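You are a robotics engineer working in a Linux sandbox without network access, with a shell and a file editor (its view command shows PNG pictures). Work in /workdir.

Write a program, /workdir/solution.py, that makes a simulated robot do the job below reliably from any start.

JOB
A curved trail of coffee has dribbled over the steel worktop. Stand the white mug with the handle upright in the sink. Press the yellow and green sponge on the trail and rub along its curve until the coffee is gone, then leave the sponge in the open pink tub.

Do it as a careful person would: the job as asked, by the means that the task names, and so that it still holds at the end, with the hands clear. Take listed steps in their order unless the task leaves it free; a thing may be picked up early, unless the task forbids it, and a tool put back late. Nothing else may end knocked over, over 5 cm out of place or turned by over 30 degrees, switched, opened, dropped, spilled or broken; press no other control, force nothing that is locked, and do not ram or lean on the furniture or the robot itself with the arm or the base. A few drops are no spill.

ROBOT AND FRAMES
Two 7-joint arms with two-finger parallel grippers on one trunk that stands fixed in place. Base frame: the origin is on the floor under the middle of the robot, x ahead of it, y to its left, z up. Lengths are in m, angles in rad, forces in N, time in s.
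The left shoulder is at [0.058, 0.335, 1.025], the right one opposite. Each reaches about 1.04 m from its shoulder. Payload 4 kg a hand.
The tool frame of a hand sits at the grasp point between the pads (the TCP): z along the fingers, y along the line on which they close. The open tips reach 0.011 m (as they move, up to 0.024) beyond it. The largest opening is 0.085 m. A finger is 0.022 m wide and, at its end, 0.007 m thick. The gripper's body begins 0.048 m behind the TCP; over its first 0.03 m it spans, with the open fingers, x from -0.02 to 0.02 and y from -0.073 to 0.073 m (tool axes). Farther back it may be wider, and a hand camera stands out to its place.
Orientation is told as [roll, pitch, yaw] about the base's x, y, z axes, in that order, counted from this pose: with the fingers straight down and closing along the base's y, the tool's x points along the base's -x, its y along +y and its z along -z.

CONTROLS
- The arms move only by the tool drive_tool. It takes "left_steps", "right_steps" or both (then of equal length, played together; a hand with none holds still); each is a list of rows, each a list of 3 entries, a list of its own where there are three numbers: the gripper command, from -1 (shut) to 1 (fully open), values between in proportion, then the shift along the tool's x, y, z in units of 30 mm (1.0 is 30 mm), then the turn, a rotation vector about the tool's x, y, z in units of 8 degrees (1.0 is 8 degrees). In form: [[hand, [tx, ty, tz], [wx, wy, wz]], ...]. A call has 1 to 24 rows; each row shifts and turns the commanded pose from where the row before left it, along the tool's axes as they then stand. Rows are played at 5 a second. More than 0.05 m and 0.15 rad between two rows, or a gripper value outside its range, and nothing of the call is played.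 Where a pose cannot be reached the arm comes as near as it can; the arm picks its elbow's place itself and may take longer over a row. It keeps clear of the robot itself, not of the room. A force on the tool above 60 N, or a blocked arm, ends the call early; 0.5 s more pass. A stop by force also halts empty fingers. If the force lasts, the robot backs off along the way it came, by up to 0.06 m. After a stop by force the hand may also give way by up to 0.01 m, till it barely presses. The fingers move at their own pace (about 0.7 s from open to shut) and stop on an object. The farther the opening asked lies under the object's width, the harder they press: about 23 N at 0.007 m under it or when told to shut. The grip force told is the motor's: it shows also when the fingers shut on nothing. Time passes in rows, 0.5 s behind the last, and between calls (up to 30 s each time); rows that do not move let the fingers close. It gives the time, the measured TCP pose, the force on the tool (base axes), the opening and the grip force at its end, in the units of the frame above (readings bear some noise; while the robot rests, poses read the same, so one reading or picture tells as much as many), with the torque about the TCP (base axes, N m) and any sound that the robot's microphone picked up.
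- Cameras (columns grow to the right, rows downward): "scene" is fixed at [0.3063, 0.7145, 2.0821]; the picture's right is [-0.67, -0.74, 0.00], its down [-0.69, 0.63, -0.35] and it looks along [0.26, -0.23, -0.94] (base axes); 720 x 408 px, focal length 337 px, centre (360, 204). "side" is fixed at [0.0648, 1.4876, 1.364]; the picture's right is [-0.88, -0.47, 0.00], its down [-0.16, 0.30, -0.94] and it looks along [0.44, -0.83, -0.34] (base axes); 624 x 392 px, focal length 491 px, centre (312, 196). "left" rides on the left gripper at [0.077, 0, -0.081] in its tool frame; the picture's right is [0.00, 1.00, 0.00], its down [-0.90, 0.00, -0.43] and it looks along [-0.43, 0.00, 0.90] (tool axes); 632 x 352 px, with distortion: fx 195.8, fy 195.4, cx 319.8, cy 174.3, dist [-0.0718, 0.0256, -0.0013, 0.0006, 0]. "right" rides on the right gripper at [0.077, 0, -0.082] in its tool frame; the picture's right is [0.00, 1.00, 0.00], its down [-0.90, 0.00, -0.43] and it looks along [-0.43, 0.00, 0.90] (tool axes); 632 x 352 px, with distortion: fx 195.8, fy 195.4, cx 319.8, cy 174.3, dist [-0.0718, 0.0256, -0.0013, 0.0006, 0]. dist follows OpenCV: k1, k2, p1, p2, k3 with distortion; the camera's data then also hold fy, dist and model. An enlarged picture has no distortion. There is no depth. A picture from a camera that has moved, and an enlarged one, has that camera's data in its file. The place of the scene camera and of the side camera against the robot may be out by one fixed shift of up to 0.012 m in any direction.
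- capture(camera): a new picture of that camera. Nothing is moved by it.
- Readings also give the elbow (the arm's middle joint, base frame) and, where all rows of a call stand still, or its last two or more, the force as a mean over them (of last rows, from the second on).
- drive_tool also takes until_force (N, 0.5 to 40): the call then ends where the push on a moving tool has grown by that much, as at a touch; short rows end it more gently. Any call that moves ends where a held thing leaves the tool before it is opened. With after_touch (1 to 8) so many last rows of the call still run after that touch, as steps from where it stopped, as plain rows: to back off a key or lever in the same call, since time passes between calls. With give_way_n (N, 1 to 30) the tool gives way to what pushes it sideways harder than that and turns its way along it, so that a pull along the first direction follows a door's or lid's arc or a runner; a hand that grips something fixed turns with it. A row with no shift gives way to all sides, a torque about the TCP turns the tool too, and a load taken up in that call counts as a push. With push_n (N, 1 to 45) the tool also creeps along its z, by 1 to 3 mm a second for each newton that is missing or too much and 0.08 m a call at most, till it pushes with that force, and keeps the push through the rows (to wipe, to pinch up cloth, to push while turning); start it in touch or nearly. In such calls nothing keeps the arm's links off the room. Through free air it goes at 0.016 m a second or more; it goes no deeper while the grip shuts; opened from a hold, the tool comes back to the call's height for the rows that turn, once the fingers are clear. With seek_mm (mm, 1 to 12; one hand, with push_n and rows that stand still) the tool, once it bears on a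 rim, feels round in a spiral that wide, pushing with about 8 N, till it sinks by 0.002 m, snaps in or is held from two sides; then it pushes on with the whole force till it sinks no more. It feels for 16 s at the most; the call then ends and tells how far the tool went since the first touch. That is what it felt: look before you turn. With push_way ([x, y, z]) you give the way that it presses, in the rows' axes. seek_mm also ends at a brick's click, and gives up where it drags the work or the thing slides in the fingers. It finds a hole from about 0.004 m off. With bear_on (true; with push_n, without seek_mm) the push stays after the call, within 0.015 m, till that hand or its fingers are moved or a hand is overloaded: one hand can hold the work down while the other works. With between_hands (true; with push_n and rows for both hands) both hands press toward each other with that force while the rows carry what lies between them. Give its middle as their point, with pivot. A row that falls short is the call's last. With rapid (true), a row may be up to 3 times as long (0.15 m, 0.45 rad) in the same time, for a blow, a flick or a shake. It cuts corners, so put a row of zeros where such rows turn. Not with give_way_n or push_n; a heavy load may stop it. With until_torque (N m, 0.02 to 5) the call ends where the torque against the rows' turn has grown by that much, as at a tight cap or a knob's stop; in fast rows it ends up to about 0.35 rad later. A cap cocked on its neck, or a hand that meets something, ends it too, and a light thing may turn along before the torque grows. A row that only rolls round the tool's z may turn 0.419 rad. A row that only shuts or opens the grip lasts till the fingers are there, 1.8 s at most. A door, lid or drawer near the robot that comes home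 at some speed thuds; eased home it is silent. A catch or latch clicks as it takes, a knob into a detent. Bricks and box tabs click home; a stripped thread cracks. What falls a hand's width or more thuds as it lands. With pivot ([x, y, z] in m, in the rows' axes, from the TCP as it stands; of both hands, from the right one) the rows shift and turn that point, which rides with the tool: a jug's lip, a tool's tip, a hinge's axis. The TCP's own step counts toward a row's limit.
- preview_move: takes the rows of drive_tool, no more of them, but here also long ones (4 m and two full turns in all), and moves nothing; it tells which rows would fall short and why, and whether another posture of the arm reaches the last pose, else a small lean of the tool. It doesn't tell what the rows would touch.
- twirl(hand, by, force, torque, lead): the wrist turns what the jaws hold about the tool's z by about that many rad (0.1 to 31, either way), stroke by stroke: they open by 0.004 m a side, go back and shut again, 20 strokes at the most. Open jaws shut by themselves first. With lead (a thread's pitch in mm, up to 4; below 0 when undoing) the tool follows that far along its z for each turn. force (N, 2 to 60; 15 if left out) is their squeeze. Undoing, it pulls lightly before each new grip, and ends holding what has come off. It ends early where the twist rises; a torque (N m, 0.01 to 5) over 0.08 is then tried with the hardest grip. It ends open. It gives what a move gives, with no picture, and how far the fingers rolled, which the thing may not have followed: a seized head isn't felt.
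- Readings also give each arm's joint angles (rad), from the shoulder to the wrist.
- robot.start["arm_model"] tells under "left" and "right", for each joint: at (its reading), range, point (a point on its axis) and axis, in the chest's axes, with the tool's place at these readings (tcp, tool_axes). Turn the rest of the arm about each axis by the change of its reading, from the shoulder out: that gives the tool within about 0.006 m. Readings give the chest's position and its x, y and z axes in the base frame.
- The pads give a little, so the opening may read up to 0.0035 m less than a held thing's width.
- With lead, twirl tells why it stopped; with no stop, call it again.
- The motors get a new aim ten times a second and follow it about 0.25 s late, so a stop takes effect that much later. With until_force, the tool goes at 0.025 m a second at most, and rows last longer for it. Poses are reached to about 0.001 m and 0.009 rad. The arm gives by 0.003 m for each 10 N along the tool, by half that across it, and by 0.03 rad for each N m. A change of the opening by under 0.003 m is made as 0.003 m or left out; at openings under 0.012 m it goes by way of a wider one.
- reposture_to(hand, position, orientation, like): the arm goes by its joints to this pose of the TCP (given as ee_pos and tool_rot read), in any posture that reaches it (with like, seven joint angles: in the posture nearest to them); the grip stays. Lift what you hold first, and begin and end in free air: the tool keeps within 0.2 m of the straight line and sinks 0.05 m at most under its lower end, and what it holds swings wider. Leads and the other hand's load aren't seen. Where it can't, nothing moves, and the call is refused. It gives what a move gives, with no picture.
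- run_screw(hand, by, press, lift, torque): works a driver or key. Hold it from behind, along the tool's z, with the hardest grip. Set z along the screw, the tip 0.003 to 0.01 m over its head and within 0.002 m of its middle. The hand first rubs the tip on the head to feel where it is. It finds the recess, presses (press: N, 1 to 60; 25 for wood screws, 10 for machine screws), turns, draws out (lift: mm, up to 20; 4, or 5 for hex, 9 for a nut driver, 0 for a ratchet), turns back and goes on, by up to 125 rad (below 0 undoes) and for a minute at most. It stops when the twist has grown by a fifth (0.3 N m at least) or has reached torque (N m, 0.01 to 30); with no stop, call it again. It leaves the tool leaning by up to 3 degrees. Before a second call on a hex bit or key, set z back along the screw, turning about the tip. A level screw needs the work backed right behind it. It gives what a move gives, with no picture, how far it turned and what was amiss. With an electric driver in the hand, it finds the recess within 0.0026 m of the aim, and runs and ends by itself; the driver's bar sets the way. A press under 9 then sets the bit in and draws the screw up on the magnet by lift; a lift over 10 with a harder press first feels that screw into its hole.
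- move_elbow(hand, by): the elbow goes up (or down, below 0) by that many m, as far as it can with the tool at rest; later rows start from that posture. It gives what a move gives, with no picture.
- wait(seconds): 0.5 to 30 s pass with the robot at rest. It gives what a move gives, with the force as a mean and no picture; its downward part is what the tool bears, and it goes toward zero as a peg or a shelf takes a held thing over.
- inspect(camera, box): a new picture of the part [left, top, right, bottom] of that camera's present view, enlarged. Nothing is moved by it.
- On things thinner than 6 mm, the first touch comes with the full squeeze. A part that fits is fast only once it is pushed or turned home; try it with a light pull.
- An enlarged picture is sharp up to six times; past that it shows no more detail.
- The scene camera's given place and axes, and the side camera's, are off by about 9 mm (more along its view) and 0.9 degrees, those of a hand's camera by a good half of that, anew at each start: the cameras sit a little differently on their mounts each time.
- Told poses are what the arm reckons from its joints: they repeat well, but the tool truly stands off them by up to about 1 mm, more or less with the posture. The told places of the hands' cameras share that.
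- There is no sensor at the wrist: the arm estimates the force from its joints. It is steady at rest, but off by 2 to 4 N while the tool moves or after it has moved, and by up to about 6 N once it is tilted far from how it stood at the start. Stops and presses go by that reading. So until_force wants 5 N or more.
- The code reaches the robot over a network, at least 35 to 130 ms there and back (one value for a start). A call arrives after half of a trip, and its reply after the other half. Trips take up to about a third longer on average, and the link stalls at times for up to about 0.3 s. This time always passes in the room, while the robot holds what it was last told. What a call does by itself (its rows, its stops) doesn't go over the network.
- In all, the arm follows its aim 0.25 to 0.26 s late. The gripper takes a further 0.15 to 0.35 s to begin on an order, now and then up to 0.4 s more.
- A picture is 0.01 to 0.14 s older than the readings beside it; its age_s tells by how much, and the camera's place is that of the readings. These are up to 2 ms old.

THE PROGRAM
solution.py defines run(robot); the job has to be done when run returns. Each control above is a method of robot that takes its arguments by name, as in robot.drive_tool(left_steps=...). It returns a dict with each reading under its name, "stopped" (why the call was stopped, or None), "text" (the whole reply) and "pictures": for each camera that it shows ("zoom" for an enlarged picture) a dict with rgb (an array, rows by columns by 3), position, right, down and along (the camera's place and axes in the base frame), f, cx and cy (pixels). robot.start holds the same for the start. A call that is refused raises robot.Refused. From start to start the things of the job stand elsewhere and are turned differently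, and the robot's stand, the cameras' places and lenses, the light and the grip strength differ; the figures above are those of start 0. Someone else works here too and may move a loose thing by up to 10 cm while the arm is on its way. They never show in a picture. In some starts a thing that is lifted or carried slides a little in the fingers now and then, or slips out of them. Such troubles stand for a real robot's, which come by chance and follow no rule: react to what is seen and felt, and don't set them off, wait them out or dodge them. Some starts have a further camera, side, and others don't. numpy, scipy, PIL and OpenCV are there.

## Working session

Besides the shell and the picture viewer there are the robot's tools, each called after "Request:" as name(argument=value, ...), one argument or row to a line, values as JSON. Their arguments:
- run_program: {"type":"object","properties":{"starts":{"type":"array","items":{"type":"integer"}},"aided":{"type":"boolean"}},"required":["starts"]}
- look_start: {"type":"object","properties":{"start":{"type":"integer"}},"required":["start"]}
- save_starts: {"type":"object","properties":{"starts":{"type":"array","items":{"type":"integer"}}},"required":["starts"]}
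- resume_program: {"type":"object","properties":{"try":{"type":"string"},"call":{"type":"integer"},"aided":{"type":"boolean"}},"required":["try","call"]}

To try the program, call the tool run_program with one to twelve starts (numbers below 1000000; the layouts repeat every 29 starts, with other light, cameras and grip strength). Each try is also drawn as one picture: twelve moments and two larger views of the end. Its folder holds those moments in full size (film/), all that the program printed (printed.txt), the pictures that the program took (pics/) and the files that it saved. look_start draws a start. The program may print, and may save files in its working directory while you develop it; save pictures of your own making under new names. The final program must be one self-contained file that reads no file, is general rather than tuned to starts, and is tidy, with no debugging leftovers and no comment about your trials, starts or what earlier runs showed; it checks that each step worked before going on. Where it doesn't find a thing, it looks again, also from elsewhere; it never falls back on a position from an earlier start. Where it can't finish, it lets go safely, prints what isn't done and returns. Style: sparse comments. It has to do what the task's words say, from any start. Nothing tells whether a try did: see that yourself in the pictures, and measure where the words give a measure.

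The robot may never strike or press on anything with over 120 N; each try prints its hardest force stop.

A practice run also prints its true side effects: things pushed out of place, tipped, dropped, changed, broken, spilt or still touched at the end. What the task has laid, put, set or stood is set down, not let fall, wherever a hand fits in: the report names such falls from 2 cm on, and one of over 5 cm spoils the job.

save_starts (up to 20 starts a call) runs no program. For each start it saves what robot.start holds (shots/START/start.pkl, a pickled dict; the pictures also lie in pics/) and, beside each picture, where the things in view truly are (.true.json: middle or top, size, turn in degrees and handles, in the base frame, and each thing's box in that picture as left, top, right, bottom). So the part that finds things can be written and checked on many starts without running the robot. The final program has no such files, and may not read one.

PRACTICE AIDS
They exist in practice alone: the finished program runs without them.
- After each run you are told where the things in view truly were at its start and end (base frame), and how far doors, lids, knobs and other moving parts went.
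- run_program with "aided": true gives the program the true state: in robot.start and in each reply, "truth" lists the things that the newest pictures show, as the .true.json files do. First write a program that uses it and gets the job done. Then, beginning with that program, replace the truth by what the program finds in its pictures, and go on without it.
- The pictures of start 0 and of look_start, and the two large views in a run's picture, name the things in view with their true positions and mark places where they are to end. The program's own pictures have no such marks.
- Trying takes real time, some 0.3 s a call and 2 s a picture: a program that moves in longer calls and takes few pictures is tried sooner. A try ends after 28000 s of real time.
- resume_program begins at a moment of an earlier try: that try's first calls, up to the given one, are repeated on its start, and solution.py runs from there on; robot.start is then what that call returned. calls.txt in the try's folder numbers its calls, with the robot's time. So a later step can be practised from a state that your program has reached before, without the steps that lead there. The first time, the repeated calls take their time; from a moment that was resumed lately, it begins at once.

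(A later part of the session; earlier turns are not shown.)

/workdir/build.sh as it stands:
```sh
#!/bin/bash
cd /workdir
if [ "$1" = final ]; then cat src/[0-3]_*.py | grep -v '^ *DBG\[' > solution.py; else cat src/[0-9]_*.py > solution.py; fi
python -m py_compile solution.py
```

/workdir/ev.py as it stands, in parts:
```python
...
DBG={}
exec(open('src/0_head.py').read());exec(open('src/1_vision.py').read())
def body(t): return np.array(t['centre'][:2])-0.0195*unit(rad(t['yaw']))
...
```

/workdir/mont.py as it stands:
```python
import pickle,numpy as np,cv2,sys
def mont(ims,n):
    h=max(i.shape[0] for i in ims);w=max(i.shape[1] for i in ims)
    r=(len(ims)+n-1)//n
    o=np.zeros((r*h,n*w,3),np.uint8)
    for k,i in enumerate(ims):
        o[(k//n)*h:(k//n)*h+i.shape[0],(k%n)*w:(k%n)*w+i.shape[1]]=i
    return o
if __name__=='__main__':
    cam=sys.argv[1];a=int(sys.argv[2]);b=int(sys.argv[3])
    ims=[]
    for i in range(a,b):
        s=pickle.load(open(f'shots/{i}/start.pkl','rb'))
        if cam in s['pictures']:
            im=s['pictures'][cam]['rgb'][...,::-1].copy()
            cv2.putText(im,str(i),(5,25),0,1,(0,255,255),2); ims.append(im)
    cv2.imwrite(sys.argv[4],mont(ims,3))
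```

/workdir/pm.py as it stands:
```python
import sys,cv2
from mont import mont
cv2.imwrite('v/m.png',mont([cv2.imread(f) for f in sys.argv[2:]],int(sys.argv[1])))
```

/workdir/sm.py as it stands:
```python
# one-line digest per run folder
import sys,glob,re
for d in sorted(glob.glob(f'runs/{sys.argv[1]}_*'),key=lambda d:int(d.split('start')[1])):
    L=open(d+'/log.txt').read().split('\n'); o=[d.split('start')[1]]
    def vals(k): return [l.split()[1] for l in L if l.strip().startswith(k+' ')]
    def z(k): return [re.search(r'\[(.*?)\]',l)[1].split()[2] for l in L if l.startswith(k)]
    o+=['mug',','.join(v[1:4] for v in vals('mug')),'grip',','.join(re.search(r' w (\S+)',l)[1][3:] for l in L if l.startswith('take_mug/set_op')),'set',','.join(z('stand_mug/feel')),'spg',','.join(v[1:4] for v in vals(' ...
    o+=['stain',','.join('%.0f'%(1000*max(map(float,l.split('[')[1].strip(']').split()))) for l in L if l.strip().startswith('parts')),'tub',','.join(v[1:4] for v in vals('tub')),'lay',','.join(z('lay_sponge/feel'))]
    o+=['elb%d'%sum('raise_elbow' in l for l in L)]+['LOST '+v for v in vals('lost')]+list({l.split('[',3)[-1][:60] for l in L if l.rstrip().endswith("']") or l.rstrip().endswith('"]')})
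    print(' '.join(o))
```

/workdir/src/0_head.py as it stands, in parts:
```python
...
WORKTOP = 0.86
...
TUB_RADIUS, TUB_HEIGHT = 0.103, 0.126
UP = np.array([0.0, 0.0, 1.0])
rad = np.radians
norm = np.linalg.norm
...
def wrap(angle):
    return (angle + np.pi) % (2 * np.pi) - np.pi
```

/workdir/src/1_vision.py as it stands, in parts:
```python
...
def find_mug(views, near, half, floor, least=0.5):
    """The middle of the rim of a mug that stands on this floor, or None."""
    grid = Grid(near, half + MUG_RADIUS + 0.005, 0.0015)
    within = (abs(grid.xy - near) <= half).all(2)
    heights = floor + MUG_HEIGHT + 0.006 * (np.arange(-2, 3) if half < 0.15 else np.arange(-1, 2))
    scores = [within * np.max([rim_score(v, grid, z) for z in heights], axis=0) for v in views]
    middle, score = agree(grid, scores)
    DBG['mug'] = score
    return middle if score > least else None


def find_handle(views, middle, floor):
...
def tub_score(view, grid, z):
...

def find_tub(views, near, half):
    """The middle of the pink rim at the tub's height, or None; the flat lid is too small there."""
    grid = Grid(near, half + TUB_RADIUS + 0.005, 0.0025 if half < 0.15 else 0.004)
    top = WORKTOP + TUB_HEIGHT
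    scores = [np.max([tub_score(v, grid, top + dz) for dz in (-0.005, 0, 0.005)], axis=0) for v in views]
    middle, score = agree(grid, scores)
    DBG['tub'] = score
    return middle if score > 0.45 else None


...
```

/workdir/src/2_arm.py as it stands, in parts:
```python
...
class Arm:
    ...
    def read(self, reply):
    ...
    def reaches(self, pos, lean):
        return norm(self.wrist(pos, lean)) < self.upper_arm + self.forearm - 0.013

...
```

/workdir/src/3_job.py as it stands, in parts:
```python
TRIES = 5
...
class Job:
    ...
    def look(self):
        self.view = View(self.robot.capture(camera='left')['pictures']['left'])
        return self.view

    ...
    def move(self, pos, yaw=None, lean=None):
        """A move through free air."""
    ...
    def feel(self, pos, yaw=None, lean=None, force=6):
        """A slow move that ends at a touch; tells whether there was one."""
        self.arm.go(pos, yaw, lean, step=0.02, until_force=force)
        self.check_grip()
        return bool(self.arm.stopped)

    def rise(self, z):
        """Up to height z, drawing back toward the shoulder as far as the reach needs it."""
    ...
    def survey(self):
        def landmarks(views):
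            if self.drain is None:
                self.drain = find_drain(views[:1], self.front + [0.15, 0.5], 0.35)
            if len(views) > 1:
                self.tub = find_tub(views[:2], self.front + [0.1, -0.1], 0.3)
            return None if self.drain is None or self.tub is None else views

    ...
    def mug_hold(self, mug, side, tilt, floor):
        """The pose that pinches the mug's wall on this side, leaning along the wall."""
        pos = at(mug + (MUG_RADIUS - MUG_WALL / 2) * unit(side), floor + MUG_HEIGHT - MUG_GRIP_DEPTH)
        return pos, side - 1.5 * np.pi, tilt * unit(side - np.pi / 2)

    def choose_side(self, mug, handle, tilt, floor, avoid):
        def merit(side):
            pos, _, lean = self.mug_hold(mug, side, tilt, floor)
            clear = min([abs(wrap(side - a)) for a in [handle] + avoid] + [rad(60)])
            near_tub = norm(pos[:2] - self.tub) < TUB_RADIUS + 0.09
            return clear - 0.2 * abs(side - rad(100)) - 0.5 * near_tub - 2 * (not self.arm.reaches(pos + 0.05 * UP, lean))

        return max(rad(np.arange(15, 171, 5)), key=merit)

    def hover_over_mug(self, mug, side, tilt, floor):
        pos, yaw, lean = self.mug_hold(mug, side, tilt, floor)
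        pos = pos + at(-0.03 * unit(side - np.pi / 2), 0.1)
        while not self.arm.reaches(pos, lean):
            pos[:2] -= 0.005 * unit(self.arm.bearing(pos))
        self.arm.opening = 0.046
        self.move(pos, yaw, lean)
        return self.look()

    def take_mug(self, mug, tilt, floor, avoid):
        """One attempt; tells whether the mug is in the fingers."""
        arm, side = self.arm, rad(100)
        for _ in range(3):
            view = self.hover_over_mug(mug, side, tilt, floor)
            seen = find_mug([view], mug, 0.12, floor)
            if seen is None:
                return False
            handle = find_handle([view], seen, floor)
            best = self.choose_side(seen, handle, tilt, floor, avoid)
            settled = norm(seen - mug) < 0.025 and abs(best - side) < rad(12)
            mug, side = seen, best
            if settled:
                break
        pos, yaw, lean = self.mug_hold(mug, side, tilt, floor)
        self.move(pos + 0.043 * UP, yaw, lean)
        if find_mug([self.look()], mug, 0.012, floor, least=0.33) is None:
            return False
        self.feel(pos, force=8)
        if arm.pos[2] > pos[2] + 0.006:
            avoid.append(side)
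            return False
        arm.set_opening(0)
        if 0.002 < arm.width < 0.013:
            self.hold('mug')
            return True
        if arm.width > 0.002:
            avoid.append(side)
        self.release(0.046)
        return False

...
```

Request:
run_program(
  starts=[1,9,17,7,12,13,15,18,19,20,23,24],
)

```text
start 1: the program ran to its end; ended at 164 s after 90 calls; force stops 0; side effects: none; picture: runs/008_start1/film.png
truly, at the start (base frame, m): mug middle [0.628, 0.311, 0.91], turned -171.0 degrees; sink top [0.715, 0.9, 0.685], turned -90.0 degrees; sponge middle [0.73, 0.43, 0.876]; washing tub middle [0.78, 0.105, 0.923], turned -90.0 degrees; food waste bag middle [0.556, 0.088, 0.891], its own corners [[0.481, 0.183, 0.864], [0.486, -0.005, 0.864], [0.63, 0.01, 0.864], [0.631, 0.167, 0.864]], 63% lying open; draining tray middle [0.55, 0.097, 0.897], turned -90.0 degrees; chopping board middle [0.825, -0.041, 1.09], turned 180.0 degrees
truly, at the end (base frame, m): mug middle [0.644, 0.876, 0.735], turned -132.0 degrees; sink top [0.715, 0.9, 0.685], turned -90.0 degrees; sponge middle [0.782, 0.106, 0.88]; washing tub middle [0.78, 0.105, 0.923], turned -90.0 degrees; draining tray middle [0.55, 0.097, 0.897], turned -90.0 degrees; food waste bag middle [0.556, 0.088, 0.891], its own corners [[0.481, 0.183, 0.864], [0.486, -0.005, 0.864], [0.63, 0.01, 0.864], [0.631, 0.167, 0.864]], 63% lying open; sieve middle [0.826, 0.425, 1.182], turned -90.0 degrees
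truly, parts that move: tap spout turns from -35 (shut) to 25 (open) degrees: 0 at the start, 0 to 0 on the way, 0 at the end; left sink door turns from 0 (shut) to 95 (open) degrees: 0 at the start, 0 to 0 on the way, 0 at the end; right sink door turns from 0 (shut) to 95 (open) degrees: 0 at the start, 0 to 0 on the way, 0 at the end; dish soap pump slides from 0 (shut) to 13 (open) mm: -0 at the start, -0 to -0 on the way, -0 at the end; corner cupboard door turns from 0 (shut) to 95 (open) degrees: 0 at the start, 0 to 0 on the way, 0 at the end

start 9: the program ran to its end; ended at 129 s after 73 calls; force stops 0; side effects: none; picture: runs/008_start9/film.png
truly, at the start (base frame, m): mug middle [0.639, 0.266, 0.91], turned -178.0 degrees; sink top [0.715, 0.85, 0.685], turned -90.0 degrees; sponge middle [0.658, 0.39, 0.876]; washing tub middle [0.78, 0.055, 0.923], turned -90.0 degrees; food waste bag middle [0.556, 0.038, 0.891], its own corners [[0.481, 0.133, 0.864], [0.486, -0.055, 0.864], [0.63, -0.04, 0.864], [0.631, 0.117, 0.864]], 63% lying open; draining tray middle [0.55, 0.047, 0.897], turned -90.0 degrees; chopping board middle [0.825, -0.091, 1.09], turned 180.0 degrees
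truly, at the end (base frame, m): mug middle [0.648, 0.797, 0.735], turned -142.0 degrees; sink top [0.715, 0.85, 0.685], turned -90.0 degrees; sponge middle [0.806, 0.057, 0.88]; washing tub middle [0.78, 0.055, 0.923], turned -90.0 degrees; food waste bag middle [0.556, 0.038, 0.891], its own corners [[0.481, 0.133, 0.864], [0.486, -0.055, 0.864], [0.63, -0.04, 0.864], [0.631, 0.117, 0.864]], 63% lying open; draining tray middle [0.55, 0.047, 0.897], turned -90.0 degrees; sieve middle [0.827, 0.375, 1.182], turned -90.0 degrees
truly, parts that move: tap spout turns from -35 (shut) to 25 (open) degrees: 0 at the start, 0 to 0 on the way, 0 at the end; left sink door turns from 0 (shut) to 95 (open) degrees: 0 at the start, 0 to 0 on the way, 0 at the end; right sink door turns from 0 (shut) to 95 (open) degrees: 0 at the start, 0 to 0 on the way, 0 at the end; corner cupboard door turns from 0 (shut) to 95 (open) degrees: 0 at the start, 0 to 0 on the way, 0 at the end

start 17: the program ran to its end; ended at 175 s after 93 calls; force stops 0; side effects: none; picture: runs/008_start17/film.png
truly, at the start (base frame, m): mug middle [0.572, 0.266, 0.91], turned -2.0 degrees; sink top [0.765, 0.85, 0.685], turned -90.0 degrees; sponge middle [0.78, 0.38, 0.876]; washing tub middle [0.83, 0.055, 0.923], turned -90.0 degrees; food waste bag middle [0.606, 0.038, 0.891], its own corners [[0.531, 0.133, 0.864], [0.536, -0.055, 0.864], [0.68, -0.04, 0.864], [0.681, 0.117, 0.864]], 63% lying open; draining tray middle [0.6, 0.047, 0.897], turned -90.0 degrees
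truly, at the end (base frame, m): mug middle [0.714, 0.807, 0.735], turned 11.0 degrees; sink top [0.765, 0.85, 0.685], turned -90.0 degrees; sponge middle [0.843, 0.044, 0.88]; washing tub middle [0.83, 0.055, 0.923], turned -90.0 degrees; draining tray middle [0.6, 0.047, 0.897], turned -90.0 degrees; food waste bag middle [0.606, 0.038, 0.891], its own corners [[0.531, 0.133, 0.864], [0.536, -0.055, 0.864], [0.68, -0.04, 0.864], [0.681, 0.117, 0.864]], 63% lying open; sieve middle [0.877, 0.375, 1.182], turned -90.0 degrees
truly, parts that move: tap spout turns from -35 (shut) to 25 (open) degrees: 0 at the start, 0 to 0 on the way, 0 at the end; left sink door turns from 0 (shut) to 95 (open) degrees: 0 at the start, 0 to 0 on the way, 0 at the end; right sink door turns from 0 (shut) to 95 (open) degrees: 0 at the start, 0 to 0 on the way, 0 at the end; dish soap pump slides from 0 (shut) to 13 (open) mm: -0 at the start, -0 to -0 on the way, -0 at the end; corner cupboard door turns from 0 (shut) to 95 (open) degrees: 0 at the start, 0 to 0 on the way, 0 at the end

start 7: the program ran to its end; ended at 135 s after 73 calls; force stops 0; side effects: none; picture: runs/008_start7/film.png
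truly, at the start (base frame, m): mug middle [0.706, 0.269, 0.91], turned 179.0 degrees; sink top [0.765, 0.85, 0.685], turned -90.0 degrees; sponge middle [0.78, 0.38, 0.876]; washing tub middle [0.83, 0.055, 0.923], turned -90.0 degrees; food waste bag middle [0.606, 0.038, 0.891], its own corners [[0.531, 0.133, 0.864], [0.536, -0.055, 0.864], [0.68, -0.04, 0.864], [0.681, 0.117, 0.864]], 63% lying open; draining tray middle [0.6, 0.047, 0.897], turned -90.0 degrees
truly, at the end (base frame, m): mug middle [0.698, 0.826, 0.735], turned -148.0 degrees; sink top [0.765, 0.85, 0.685], turned -90.0 degrees; sponge middle [0.847, 0.046, 0.88]; washing tub middle [0.83, 0.055, 0.923], turned -90.0 degrees; food waste bag middle [0.606, 0.038, 0.891], its own corners [[0.531, 0.133, 0.864], [0.536, -0.055, 0.864], [0.68, -0.04, 0.864], [0.681, 0.117, 0.864]], 63% lying open; draining tray middle [0.6, 0.047, 0.897], turned -90.0 degrees; sieve middle [0.877, 0.375, 1.182], turned -90.0 degrees
truly, parts that move: tap spout turns from -35 (shut) to 25 (open) degrees: 0 at the start, 0 to 0 on the way, 0 at the end; left sink door turns from 0 (shut) to 95 (open) degrees: 0 at the start, 0 to 0 on the way, 0 at the end; right sink door turns from 0 (shut) to 95 (open) degrees: 0 at the start, 0 to 0 on the way, 0 at the end; dish soap pump slides from 0 (shut) to 13 (open) mm: -0 at the start, -0 to -0 on the way, -0 at the end; corner cupboard door turns from 0 (shut) to 95 (open) degrees: 0 at the start, 0 to 0 on the way, 0 at the end

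start 12: the program ran to its end; ended at 144 s after 73 calls; force stops 0; side effects: none; picture: runs/008_start12/film.png
truly, at the start (base frame, m): mug middle [0.658, 0.262, 0.91], turned 172.0 degrees; sink top [0.715, 0.85, 0.685], turned -90.0 degrees; sponge middle [0.671, 0.393, 0.876]; washing tub middle [0.78, 0.055, 0.923], turned -90.0 degrees; food waste bag middle [0.556, 0.038, 0.891], its own corners [[0.481, 0.133, 0.864], [0.486, -0.055, 0.864], [0.63, -0.04, 0.864], [0.631, 0.117, 0.864]], 63% lying open; draining tray middle [0.55, 0.047, 0.897], turned -90.0 degrees; chopping board middle [0.825, -0.091, 1.09], turned 180.0 degrees
truly, at the end (base frame, m): mug middle [0.633, 0.799, 0.735], turned -166.0 degrees; sink top [0.715, 0.85, 0.685], turned -90.0 degrees; sponge middle [0.789, 0.05, 0.88]; washing tub middle [0.78, 0.055, 0.923], turned -90.0 degrees; food waste bag middle [0.556, 0.038, 0.891], its own corners [[0.481, 0.133, 0.864], [0.486, -0.055, 0.864], [0.63, -0.04, 0.864], [0.631, 0.117, 0.864]], 63% lying open; draining tray middle [0.55, 0.047, 0.897], turned -90.0 degrees; sieve middle [0.827, 0.375, 1.182], turned -90.0 degrees
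truly, parts that move: tap spout turns from -35 (shut) to 25 (open) degrees: 0 at the start, 0 to 0 on the way, 0 at the end; left sink door turns from 0 (shut) to 95 (open) degrees: 0 at the start, 0 to 0 on the way, 0 at the end; right sink door turns from 0 (shut) to 95 (open) degrees: 0 at the start, 0 to 0 on the way, 0 at the end; corner cupboard door turns from 0 (shut) to 95 (open) degrees: 0 at the start, 0 to 0 on the way, 0 at the end

start 13: the program ran to its end; ended at 157 s after 83 calls; force stops 0; side effects: none; picture: runs/008_start13/film.png
truly, at the start (base frame, m): mug middle [0.7, 0.263, 0.91], turned 60.0 degrees; sink top [0.765, 0.85, 0.685], turned -90.0 degrees; sponge middle [0.72, 0.399, 0.876]; washing tub middle [0.83, 0.055, 0.923], turned -90.0 degrees; food waste bag middle [0.606, 0.038, 0.891], its own corners [[0.531, 0.133, 0.864], [0.536, -0.055, 0.864], [0.68, -0.04, 0.864], [0.681, 0.117, 0.864]], 63% lying open; draining tray middle [0.6, 0.047, 0.897], turned -90.0 degrees
truly, at the end (base frame, m): mug middle [0.704, 0.843, 0.735], turned 65.0 degrees; sink top [0.765, 0.85, 0.685], turned -90.0 degrees; sponge middle [0.836, 0.048, 0.88]; washing tub middle [0.83, 0.055, 0.923], turned -90.0 degrees; draining tray middle [0.6, 0.047, 0.897], turned -90.0 degrees; food waste bag middle [0.606, 0.038, 0.891], its own corners [[0.531, 0.133, 0.864], [0.536, -0.055, 0.864], [0.68, -0.04, 0.864], [0.681, 0.117, 0.864]], 63% lying open; sieve middle [0.877, 0.375, 1.182], turned -90.0 degrees
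truly, parts that move: tap spout turns from -35 (shut) to 25 (open) degrees: 0 at the start, 0 to 0 on the way, 0 at the end; left sink door turns from 0 (shut) to 95 (open) degrees: 0 at the start, 0 to 0 on the way, 0 at the end; right sink door turns from 0 (shut) to 95 (open) degrees: 0 at the start, 0 to 0 on the way, 0 at the end; corner cupboard door turns from 0 (shut) to 95 (open) degrees: 0 at the start, 0 to 0 on the way, 0 at the end

start 15: the program ran to its end; ended at 151 s after 81 calls; force stops 0; side effects: none; picture: runs/008_start15/film.png
truly, at the start (base frame, m): mug middle [0.599, 0.261, 0.91], turned 6.0 degrees; sink top [0.765, 0.85, 0.685], turned -90.0 degrees; sponge middle [0.78, 0.38, 0.876]; washing tub middle [0.83, 0.055, 0.923], turned -90.0 degrees; food waste bag middle [0.606, 0.038, 0.891], its own corners [[0.531, 0.133, 0.864], [0.536, -0.055, 0.864], [0.68, -0.04, 0.864], [0.681, 0.117, 0.864]], 63% lying open; draining tray middle [0.6, 0.047, 0.897], turned -90.0 degrees
truly, at the end (base frame, m): mug middle [0.73, 0.822, 0.735], turned 58.0 degrees; sink top [0.765, 0.85, 0.685], turned -90.0 degrees; sponge middle [0.842, 0.044, 0.88]; washing tub middle [0.83, 0.055, 0.923], turned -90.0 degrees; draining tray middle [0.6, 0.047, 0.897], turned -90.0 degrees; food waste bag middle [0.606, 0.038, 0.891], its own corners [[0.531, 0.133, 0.864], [0.536, -0.055, 0.864], [0.68, -0.04, 0.864], [0.681, 0.117, 0.864]], 63% lying open; sieve middle [0.877, 0.375, 1.182], turned -90.0 degrees
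truly, parts that move: tap spout turns from -35 (shut) to 25 (open) degrees: 0 at the start, 0 to 0 on the way, 0 at the end; right sink door turns from 0 (shut) to 95 (open) degrees: 0 at the start, 0 to 0 on the way, 0 at the end; left sink door turns from 0 (shut) to 95 (open) degrees: 0 at the start, 0 to 0 on the way, 0 at the end; dish soap pump slides from 0 (shut) to 13 (open) mm: -0 at the start, -0 to -0 on the way, -0 at the end; corner cupboard door turns from 0 (shut) to 95 (open) degrees: 0 at the start, 0 to 0 on the way, 0 at the end

start 18: the program ran to its end; ended at 142 s after 75 calls; force stops 0; side effects: none; picture: runs/008_start18/film.png
truly, at the start (base frame, m): mug middle [0.7, 0.263, 0.91], turned 60.0 degrees; sink top [0.765, 0.85, 0.685], turned -90.0 degrees; sponge middle [0.707, 0.395, 0.876]; washing tub middle [0.83, 0.055, 0.923], turned -90.0 degrees; food waste bag middle [0.606, 0.038, 0.891], its own corners [[0.531, 0.133, 0.864], [0.536, -0.055, 0.864], [0.68, -0.04, 0.864], [0.681, 0.117, 0.864]], 63% lying open; draining tray middle [0.6, 0.047, 0.897], turned -90.0 degrees
truly, at the end (base frame, m): mug middle [0.71, 0.813, 0.735], turned 62.0 degrees; sink top [0.765, 0.85, 0.685], turned -90.0 degrees; sponge middle [0.849, 0.05, 0.88]; washing tub middle [0.829, 0.055, 0.923], turned -90.0 degrees; draining tray middle [0.6, 0.047, 0.897], turned -90.0 degrees; food waste bag middle [0.606, 0.038, 0.891], its own corners [[0.531, 0.133, 0.864], [0.536, -0.055, 0.864], [0.68, -0.04, 0.864], [0.681, 0.117, 0.864]], 63% lying open; sieve middle [0.877, 0.375, 1.182], turned -90.0 degrees
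truly, parts that move: tap spout turns from -35 (shut) to 25 (open) degrees: 0 at the start, 0 to 0 on the way, 0 at the end; right sink door turns from 0 (shut) to 95 (open) degrees: 0 at the start, 0 to 0 on the way, 0 at the end; left sink door turns from 0 (shut) to 95 (open) degrees: 0 at the start, 0 to 0 on the way, 0 at the end; corner cupboard door turns from 0 (shut) to 95 (open) degrees: 0 at the start, 0 to 0 on the way, 0 at the end

start 19: the program ran to its end; ended at 155 s after 73 calls; force stops 0; side effects: none; picture: runs/008_start19/film.png
truly, at the start (base frame, m): mug middle [0.684, 0.265, 0.91], turned 4.0 degrees; sink top [0.765, 0.85, 0.685], turned -90.0 degrees; sponge middle [0.78, 0.38, 0.876]; washing tub middle [0.83, 0.055, 0.923], turned -90.0 degrees; food waste bag middle [0.606, 0.038, 0.891], its own corners [[0.531, 0.133, 0.864], [0.536, -0.055, 0.864], [0.68, -0.04, 0.864], [0.681, 0.117, 0.864]], 63% lying open; draining tray middle [0.6, 0.047, 0.897], turned -90.0 degrees
truly, at the end (base frame, m): mug middle [0.712, 0.851, 0.735], turned 37.0 degrees; sink top [0.765, 0.85, 0.685], turned -90.0 degrees; sponge middle [0.834, 0.056, 0.88]; washing tub middle [0.83, 0.055, 0.923], turned -90.0 degrees; draining tray middle [0.6, 0.047, 0.897], turned -90.0 degrees; food waste bag middle [0.606, 0.038, 0.891], its own corners [[0.531, 0.133, 0.864], [0.536, -0.055, 0.864], [0.68, -0.04, 0.864], [0.681, 0.117, 0.864]], 63% lying open; sieve middle [0.877, 0.375, 1.182], turned -90.0 degrees
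truly, parts that move: tap spout turns from -35 (shut) to 25 (open) degrees: 0 at the start, 0 to 0 on the way, 0 at the end; left sink door turns from 0 (shut) to 95 (open) degrees: 0 at the start, 0 to 0 on the way, 0 at the end; right sink door turns from 0 (shut) to 95 (open) degrees: 0 at the start, 0 to 0 on the way, 0 at the end; dish soap pump slides from 0 (shut) to 13 (open) mm: -0 at the start, -0 to -0 on the way, -0 at the end; corner cupboard door turns from 0 (shut) to 95 (open) degrees: 0 at the start, 0 to 0 on the way, 0 at the end

start 20: the program ran to its end; ended at 149 s after 83 calls; force stops 0; side effects: none; picture: runs/008_start20/film.png
truly, at the start (base frame, m): mug middle [0.65, 0.313, 0.91], turned 60.0 degrees; sink top [0.715, 0.9, 0.685], turned -90.0 degrees; sponge middle [0.671, 0.449, 0.876]; washing tub middle [0.78, 0.105, 0.923], turned -90.0 degrees; food waste bag middle [0.556, 0.088, 0.891], its own corners [[0.481, 0.183, 0.864], [0.486, -0.005, 0.864], [0.63, 0.01, 0.864], [0.631, 0.167, 0.864]], 63% lying open; draining tray middle [0.55, 0.097, 0.897], turned -90.0 degrees
truly, at the end (base frame, m): mug middle [0.661, 0.872, 0.735], turned 87.0 degrees; sink top [0.715, 0.9, 0.685], turned -90.0 degrees; sponge middle [0.784, 0.103, 0.88]; washing tub middle [0.78, 0.105, 0.923], turned -90.0 degrees; draining tray middle [0.55, 0.097, 0.897], turned -90.0 degrees; food waste bag middle [0.556, 0.088, 0.891], its own corners [[0.481, 0.183, 0.864], [0.486, -0.005, 0.864], [0.63, 0.01, 0.864], [0.631, 0.167, 0.864]], 63% lying open; sieve middle [0.827, 0.425, 1.182], turned -90.0 degrees
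truly, parts that move: tap spout turns from -35 (shut) to 25 (open) degrees: 0 at the start, 0 to 0 on the way, 0 at the end; right sink door turns from 0 (shut) to 95 (open) degrees: 0 at the start, 0 to 0 on the way, 0 at the end; left sink door turns from 0 (shut) to 95 (open) degrees: 0 at the start, 0 to 0 on the way, 0 at the end; corner cupboard door turns from 0 (shut) to 95 (open) degrees: 0 at the start, 0 to 0 on the way, 0 at the end

start 23: the program ran to its end; ended at 159 s after 83 calls; force stops 0; side effects: none; picture: runs/008_start23/film.png
truly, at the start (base frame, m): mug middle [0.65, 0.313, 0.91], turned 60.0 degrees; sink top [0.715, 0.9, 0.685], turned -90.0 degrees; sponge middle [0.73, 0.43, 0.876]; washing tub middle [0.78, 0.105, 0.923], turned -90.0 degrees; food waste bag middle [0.556, 0.088, 0.891], its own corners [[0.481, 0.183, 0.864], [0.486, -0.005, 0.864], [0.63, 0.01, 0.864], [0.631, 0.167, 0.864]], 63% lying open; draining tray middle [0.55, 0.097, 0.897], turned -90.0 degrees; chopping board middle [0.825, -0.041, 1.09], turned 180.0 degrees; sieve middle [0.827, 0.425, 1.182], turned -90.0 degrees
truly, at the end (base frame, m): mug middle [0.65, 0.896, 0.735], turned 76.0 degrees; sink top [0.715, 0.9, 0.685], turned -90.0 degrees; sponge middle [0.777, 0.106, 0.88]; washing tub middle [0.78, 0.105, 0.923], turned -90.0 degrees; draining tray middle [0.55, 0.097, 0.897], turned -90.0 degrees; food waste bag middle [0.556, 0.088, 0.891], its own corners [[0.481, 0.183, 0.864], [0.486, -0.005, 0.864], [0.63, 0.01, 0.864], [0.631, 0.167, 0.864]], 63% lying open; sieve middle [0.827, 0.425, 1.182], turned -90.0 degrees
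truly, parts that move: tap spout turns from -35 (shut) to 25 (open) degrees: 0 at the start, 0 to 0 on the way, 0 at the end; left sink door turns from 0 (shut) to 95 (open) degrees: 0 at the start, 0 to 0 on the way, 0 at the end; right sink door turns from 0 (shut) to 95 (open) degrees: 0 at the start, 0 to 0 on the way, 0 at the end; dish soap pump slides from 0 (shut) to 13 (open) mm: -0 at the start, -0 to -0 on the way, -0 at the end; corner cupboard door turns from 0 (shut) to 95 (open) degrees: 0 at the start, 0 to 0 on the way, 0 at the end

start 24: the program ran to its end; ended at 154 s after 84 calls; force stops 0; side effects: none; picture: runs/008_start24/film.png
truly, at the start (base frame, m): mug middle [0.65, 0.263, 0.91], turned 60.0 degrees; sink top [0.715, 0.85, 0.685], turned -90.0 degrees; sponge middle [0.674, 0.392, 0.876]; washing tub middle [0.78, 0.055, 0.923], turned -90.0 degrees; food waste bag middle [0.556, 0.038, 0.891], its own corners [[0.481, 0.133, 0.864], [0.486, -0.055, 0.864], [0.63, -0.04, 0.864], [0.631, 0.117, 0.864]], 63% lying open; draining tray middle [0.55, 0.047, 0.897], turned -90.0 degrees
truly, at the end (base frame, m): mug middle [0.659, 0.831, 0.735], turned 74.0 degrees; sink top [0.715, 0.85, 0.685], turned -90.0 degrees; sponge middle [0.796, 0.052, 0.88]; washing tub middle [0.78, 0.055, 0.923], turned -90.0 degrees; food waste bag middle [0.556, 0.038, 0.891], its own corners [[0.481, 0.133, 0.864], [0.486, -0.055, 0.864], [0.63, -0.04, 0.864], [0.631, 0.117, 0.864]], 63% lying open; draining tray middle [0.55, 0.047, 0.897], turned -90.0 degrees; sieve middle [0.827, 0.375, 1.182], turned -90.0 degrees
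truly, parts that move: tap spout turns from -35 (shut) to 25 (open) degrees: 0 at the start, 0 to 0 on the way, 0 at the end; left sink door turns from 0 (shut) to 95 (open) degrees: 0 at the start, 0 to 0 on the way, 0 at the end; right sink door turns from 0 (shut) to 95 (open) degrees: 0 at the start, 0 to 0 on the way, 0 at the end; corner cupboard door turns from 0 (shut) to 95 (open) degrees: 0 at the start, 0 to 0 on the way, 0 at the end
```

```bash
cd /workdir && python sm.py 008
```

```text
1 mug .85,.88,.25,.71,.93,.69,.99 grip 079 set 0.776 spg .07,.05,.04,.03,.03 stain 49,25,5,10 tub .66,.75,.76 lay 0.898 elb0
7 mug .72,.87,.72,.0 grip 085 set 0.773 spg .06,.08,.08,.06,.05 stain 48,10,3 tub .62,.77,.77 lay 0.9 elb0
9 mug .62,.89,.50,.95 grip 066 set 0.773 spg .09,.12,.13,.16,.09 stain 43,12,5 tub .46,.57,.57 lay 0.9 elb0
12 mug .62,.94,.56,.99 grip 065 set 0.772 spg .11,.09,.10,.12,.07 stain 49,13,9 tub .50,.66,.72 lay 0.897 elb0
13 mug .70,.84,.87,.74,.0 grip 071 set 0.773 spg .04,.02,.04,.06,.01 stain 45,28,12,11 tub .59,.78,.73 lay 0.893 elb0
15 mug .91,.87,.70,.0 grip 072 set 0.777 spg .11,.08,.05,.05,.04 stain 52,25,12,6 tub .60,.77,.75 lay 0.896 elb0
17 mug .93,.92,.33,.83,.90,.72,.0 grip ,077 set 0.773 spg .10,.06,.04,.0,.01 stain 46,24,11,11 tub .61,.77,.78 lay 0.897 elb0
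18 mug .72,.92,.92,.73,.99 grip 073 set 0.773 spg .09,.07,.07,.08,.04 stain 50,15,11 tub .60,.77,.74 lay 0.903 elb0
19 mug .77,.88,.66,.0 grip 084 set 0.774 spg .07,.04,.03,.03,.00 stain 57,14,6 tub .62,.77,.76 lay 0.895 elb0
20 mug .77,.92,.91,.78,.99 grip 072 set 0.779 spg .07,.08,.07,.07,.06 stain 47,18,7,6 tub .66,.75,.76 lay 0.901 elb0
23 mug .84,.84,.87,.77,.0 grip 081 set 0.773 spg .05,.03,.04,.05,.02 stain 48,21,12,7 tub .64,.75,.71 lay 0.893 elb0
24 mug .67,.95,.93,.80,.0 grip 072 set 0.774 spg .11,.09,.08,.11,.06 stain 40,13,4,5 tub .50,.68,.65 lay 0.9 elb0
```

```bash
cd /workdir && sed -n 18,42p runs/008_start17/log.txt | cut -c1-130; python pm.py 2 $(ls runs/008_start17/pics/*left.png | sed -n '6,7p') $(ls runs/008_start9/pics/*left.png | sed -n '2,3p;17,18p')
```

```text
       spot (array([0.695, 0.797]), np.float64(0.12), 0.08041603860147395)
hover_over_mug/move 20.7 [0.526 0.298 1.042] -170 [16.  4.] w 0.0464 0.1 e0.07 Fz -0.8  
   pic 5 
       mug 0.922
       handle 0.367
take_mug/move 22.2 [0.538 0.298 0.988] -170 [16.  3.] w 0.0464 0.0 e0.08 Fz -0.6  
   pic 6 
       mug 0.336
take_mug/feel 24.7 [0.539 0.3   0.945] -170 [16.  3.] w 0.0464 0.1 e0.08 Fz -1.2  
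take_mug/set_opening 26.7 [0.539 0.3   0.946] -170 [16.  2.] w 0.0 17.6 e0.08 Fz -0.9  
release/set_opening 28.7 [0.539 0.3   0.946] -170 [16.  2.] w 0.0461 0.1 e0.08 Fz -0.7  
rise/move 29.9 [0.539 0.3   1.04 ] -170 [16.  2.] w 0.0461 0.0 e0.08 Fz -2.5  
look_from/move 34.9 [0.576 0.416 1.139] -9 [5. 1.] w 0.0848 0.0 e0.02 Fz -0.2  
   pic 7 
look_from/move 36.6 [0.576 0.246 1.14 ] -27 [ 5. -1.] w 0.0848 0.0 e0.03 Fz -0.4  
   pic 8 
       mug 0.831
hover_over_mug/move 42.9 [0.607 0.293 1.046] -170 [16.  3.] w 0.0461 0.1 e0.09 Fz -1.1  
   pic 9 
       mug 0.902
       handle 0.32
take_mug/move 44.4 [0.62  0.297 0.988] -170 [16.  3.] w 0.0461 0.1 e0.10 Fz 0.6  
   pic 10 
       mug 0.721
take_mug/feel 46.9 [0.62  0.297 0.945] -170 [16.  3.] w 0.0461 0.1 e0.10 Fz -0.4  
```

View /workdir/v/m.png

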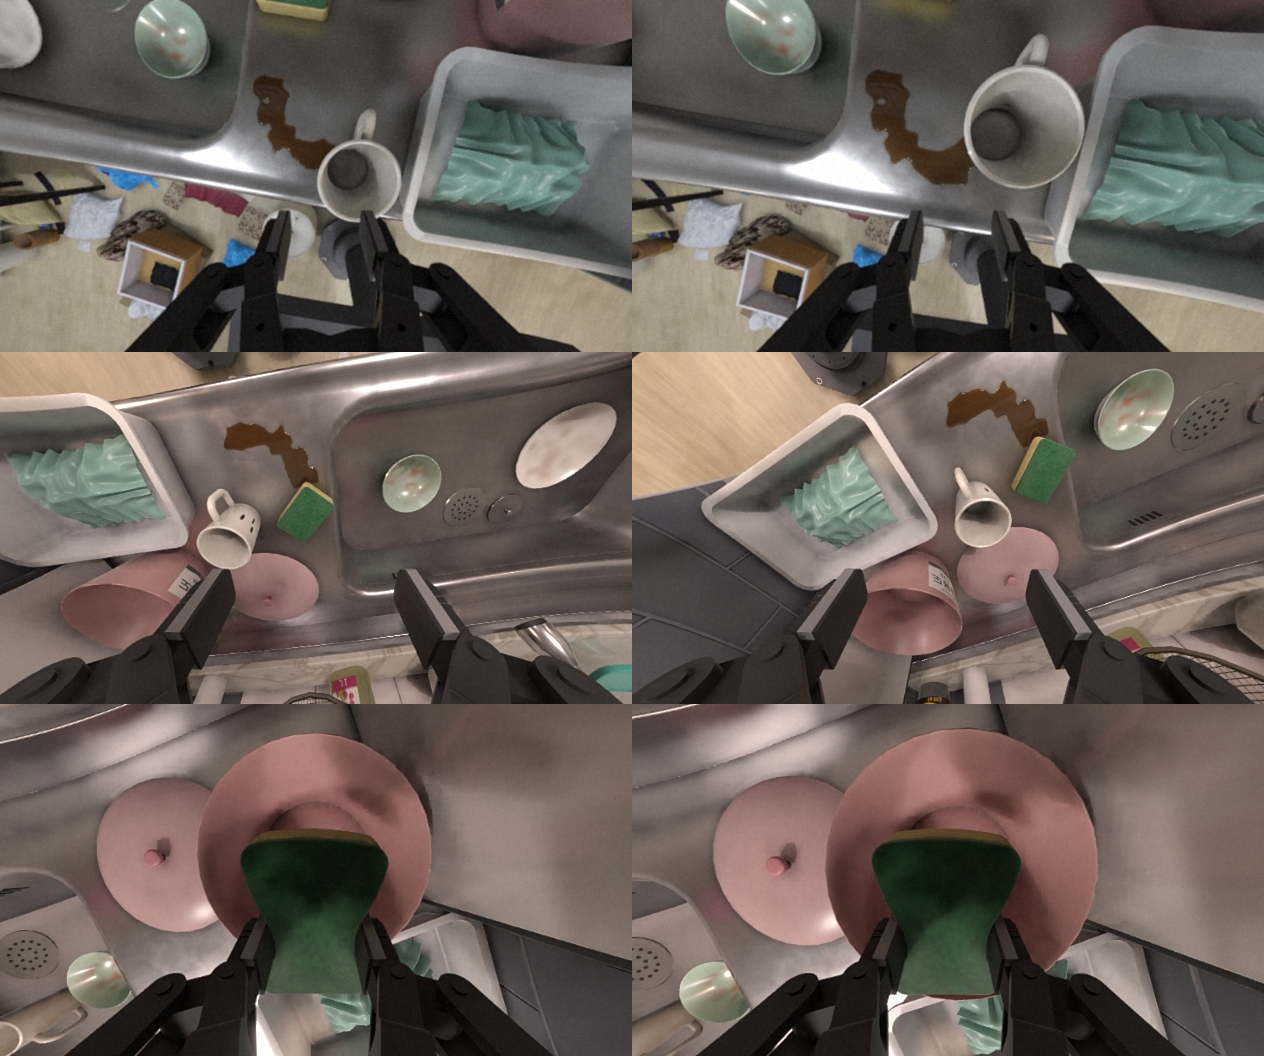

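```bash
cd /workdir && python - <<'E'
p='src/1_vision.py'; s=open(p).read()
s=s.replace("def find_tub(views, near, half):","def find_tub(views, near, half, least=0.45):")
s=s.replace('''    top = WORKTOP + TUB_HEIGHT
    scores = [np.max([tub_score(v, grid, top + dz) for dz in (-0.005, 0, 0.005)], axis=0) for v in views]''','''    heights = WORKTOP + TUB_HEIGHT + 0.006 * np.arange(-2, 3)
    scores = [np.max([tub_score(v, grid, z) for z in heights], axis=0) for v in views]''')
s=s.replace("return middle if score > 0.45 else None","return middle if score > least else None")
open(p,'w').write(s)
p='src/3_job.py'; s=open(p).read()
s=s.replace("self.front + [0.1, -0.1], 0.3)","self.front + [0.1, -0.1], 0.3, least=0.38)")
a=s.index("    def choose_side"); b=s.index("    def hover_over_mug")
s=s[:a]+'''    def choose_side(self, mug, present, tilt, floor, avoid):
        def merit(side):
            pos, _, lean = self.mug_hold(mug, side, tilt, floor)
            clear = min([abs(wrap(side - a)) for a in avoid] + [rad(60)])
            near_tub = norm(pos[:2] - self.tub) < TUB_RADIUS + 0.09
            too_far = not self.arm.reaches(pos + 0.05 * UP, lean)
            return clear - 0.2 * abs(side - rad(100)) - 0.1 * abs(side - present) - 0.5 * near_tub - 2 * too_far

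        return max(rad(np.arange(15, 171, 5)), key=merit)

'''+s[b:]
a=s.index("    def take_mug"); b=s.index("        self.feel(pos, force=8)")
s=s[:a]+'''    def take_mug(self, mug, tilt, floor, avoid):
        """Looks from above and again from close by, following the mug if it has moved; tells whether it is held."""
        side = rad(100)
        for _ in range(2 * TRIES):
            view = self.hover_over_mug(mug, side, tilt, floor)
            seen = find_mug([view], mug, 0.12, floor)
            if seen is None:
                return False
            best = self.choose_side(seen, side, tilt, floor, avoid + [find_handle([view], seen, floor)])
            settled = norm(seen - mug) < 0.025 and abs(best - side) < rad(12)
            mug, side = seen, best
            if settled:
                pos, yaw, lean = self.mug_hold(mug, side, tilt, floor)
                self.move(pos + 0.043 * UP, yaw, lean)
                mug = find_mug([self.look()], mug, 0.12, floor, least=0.4)
                if mug is None:
                    return False
                if norm(mug - seen) < 0.015:
                    return self.pinch_mug(pos, side, avoid)
                self.rise(pos[2] + 0.09)
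        return False

    def pinch_mug(self, pos, side, avoid):
        arm = self.arm
'''+s[b:]
open(p,'w').write(s)
E
./build.sh
```

```text
(no output)
```

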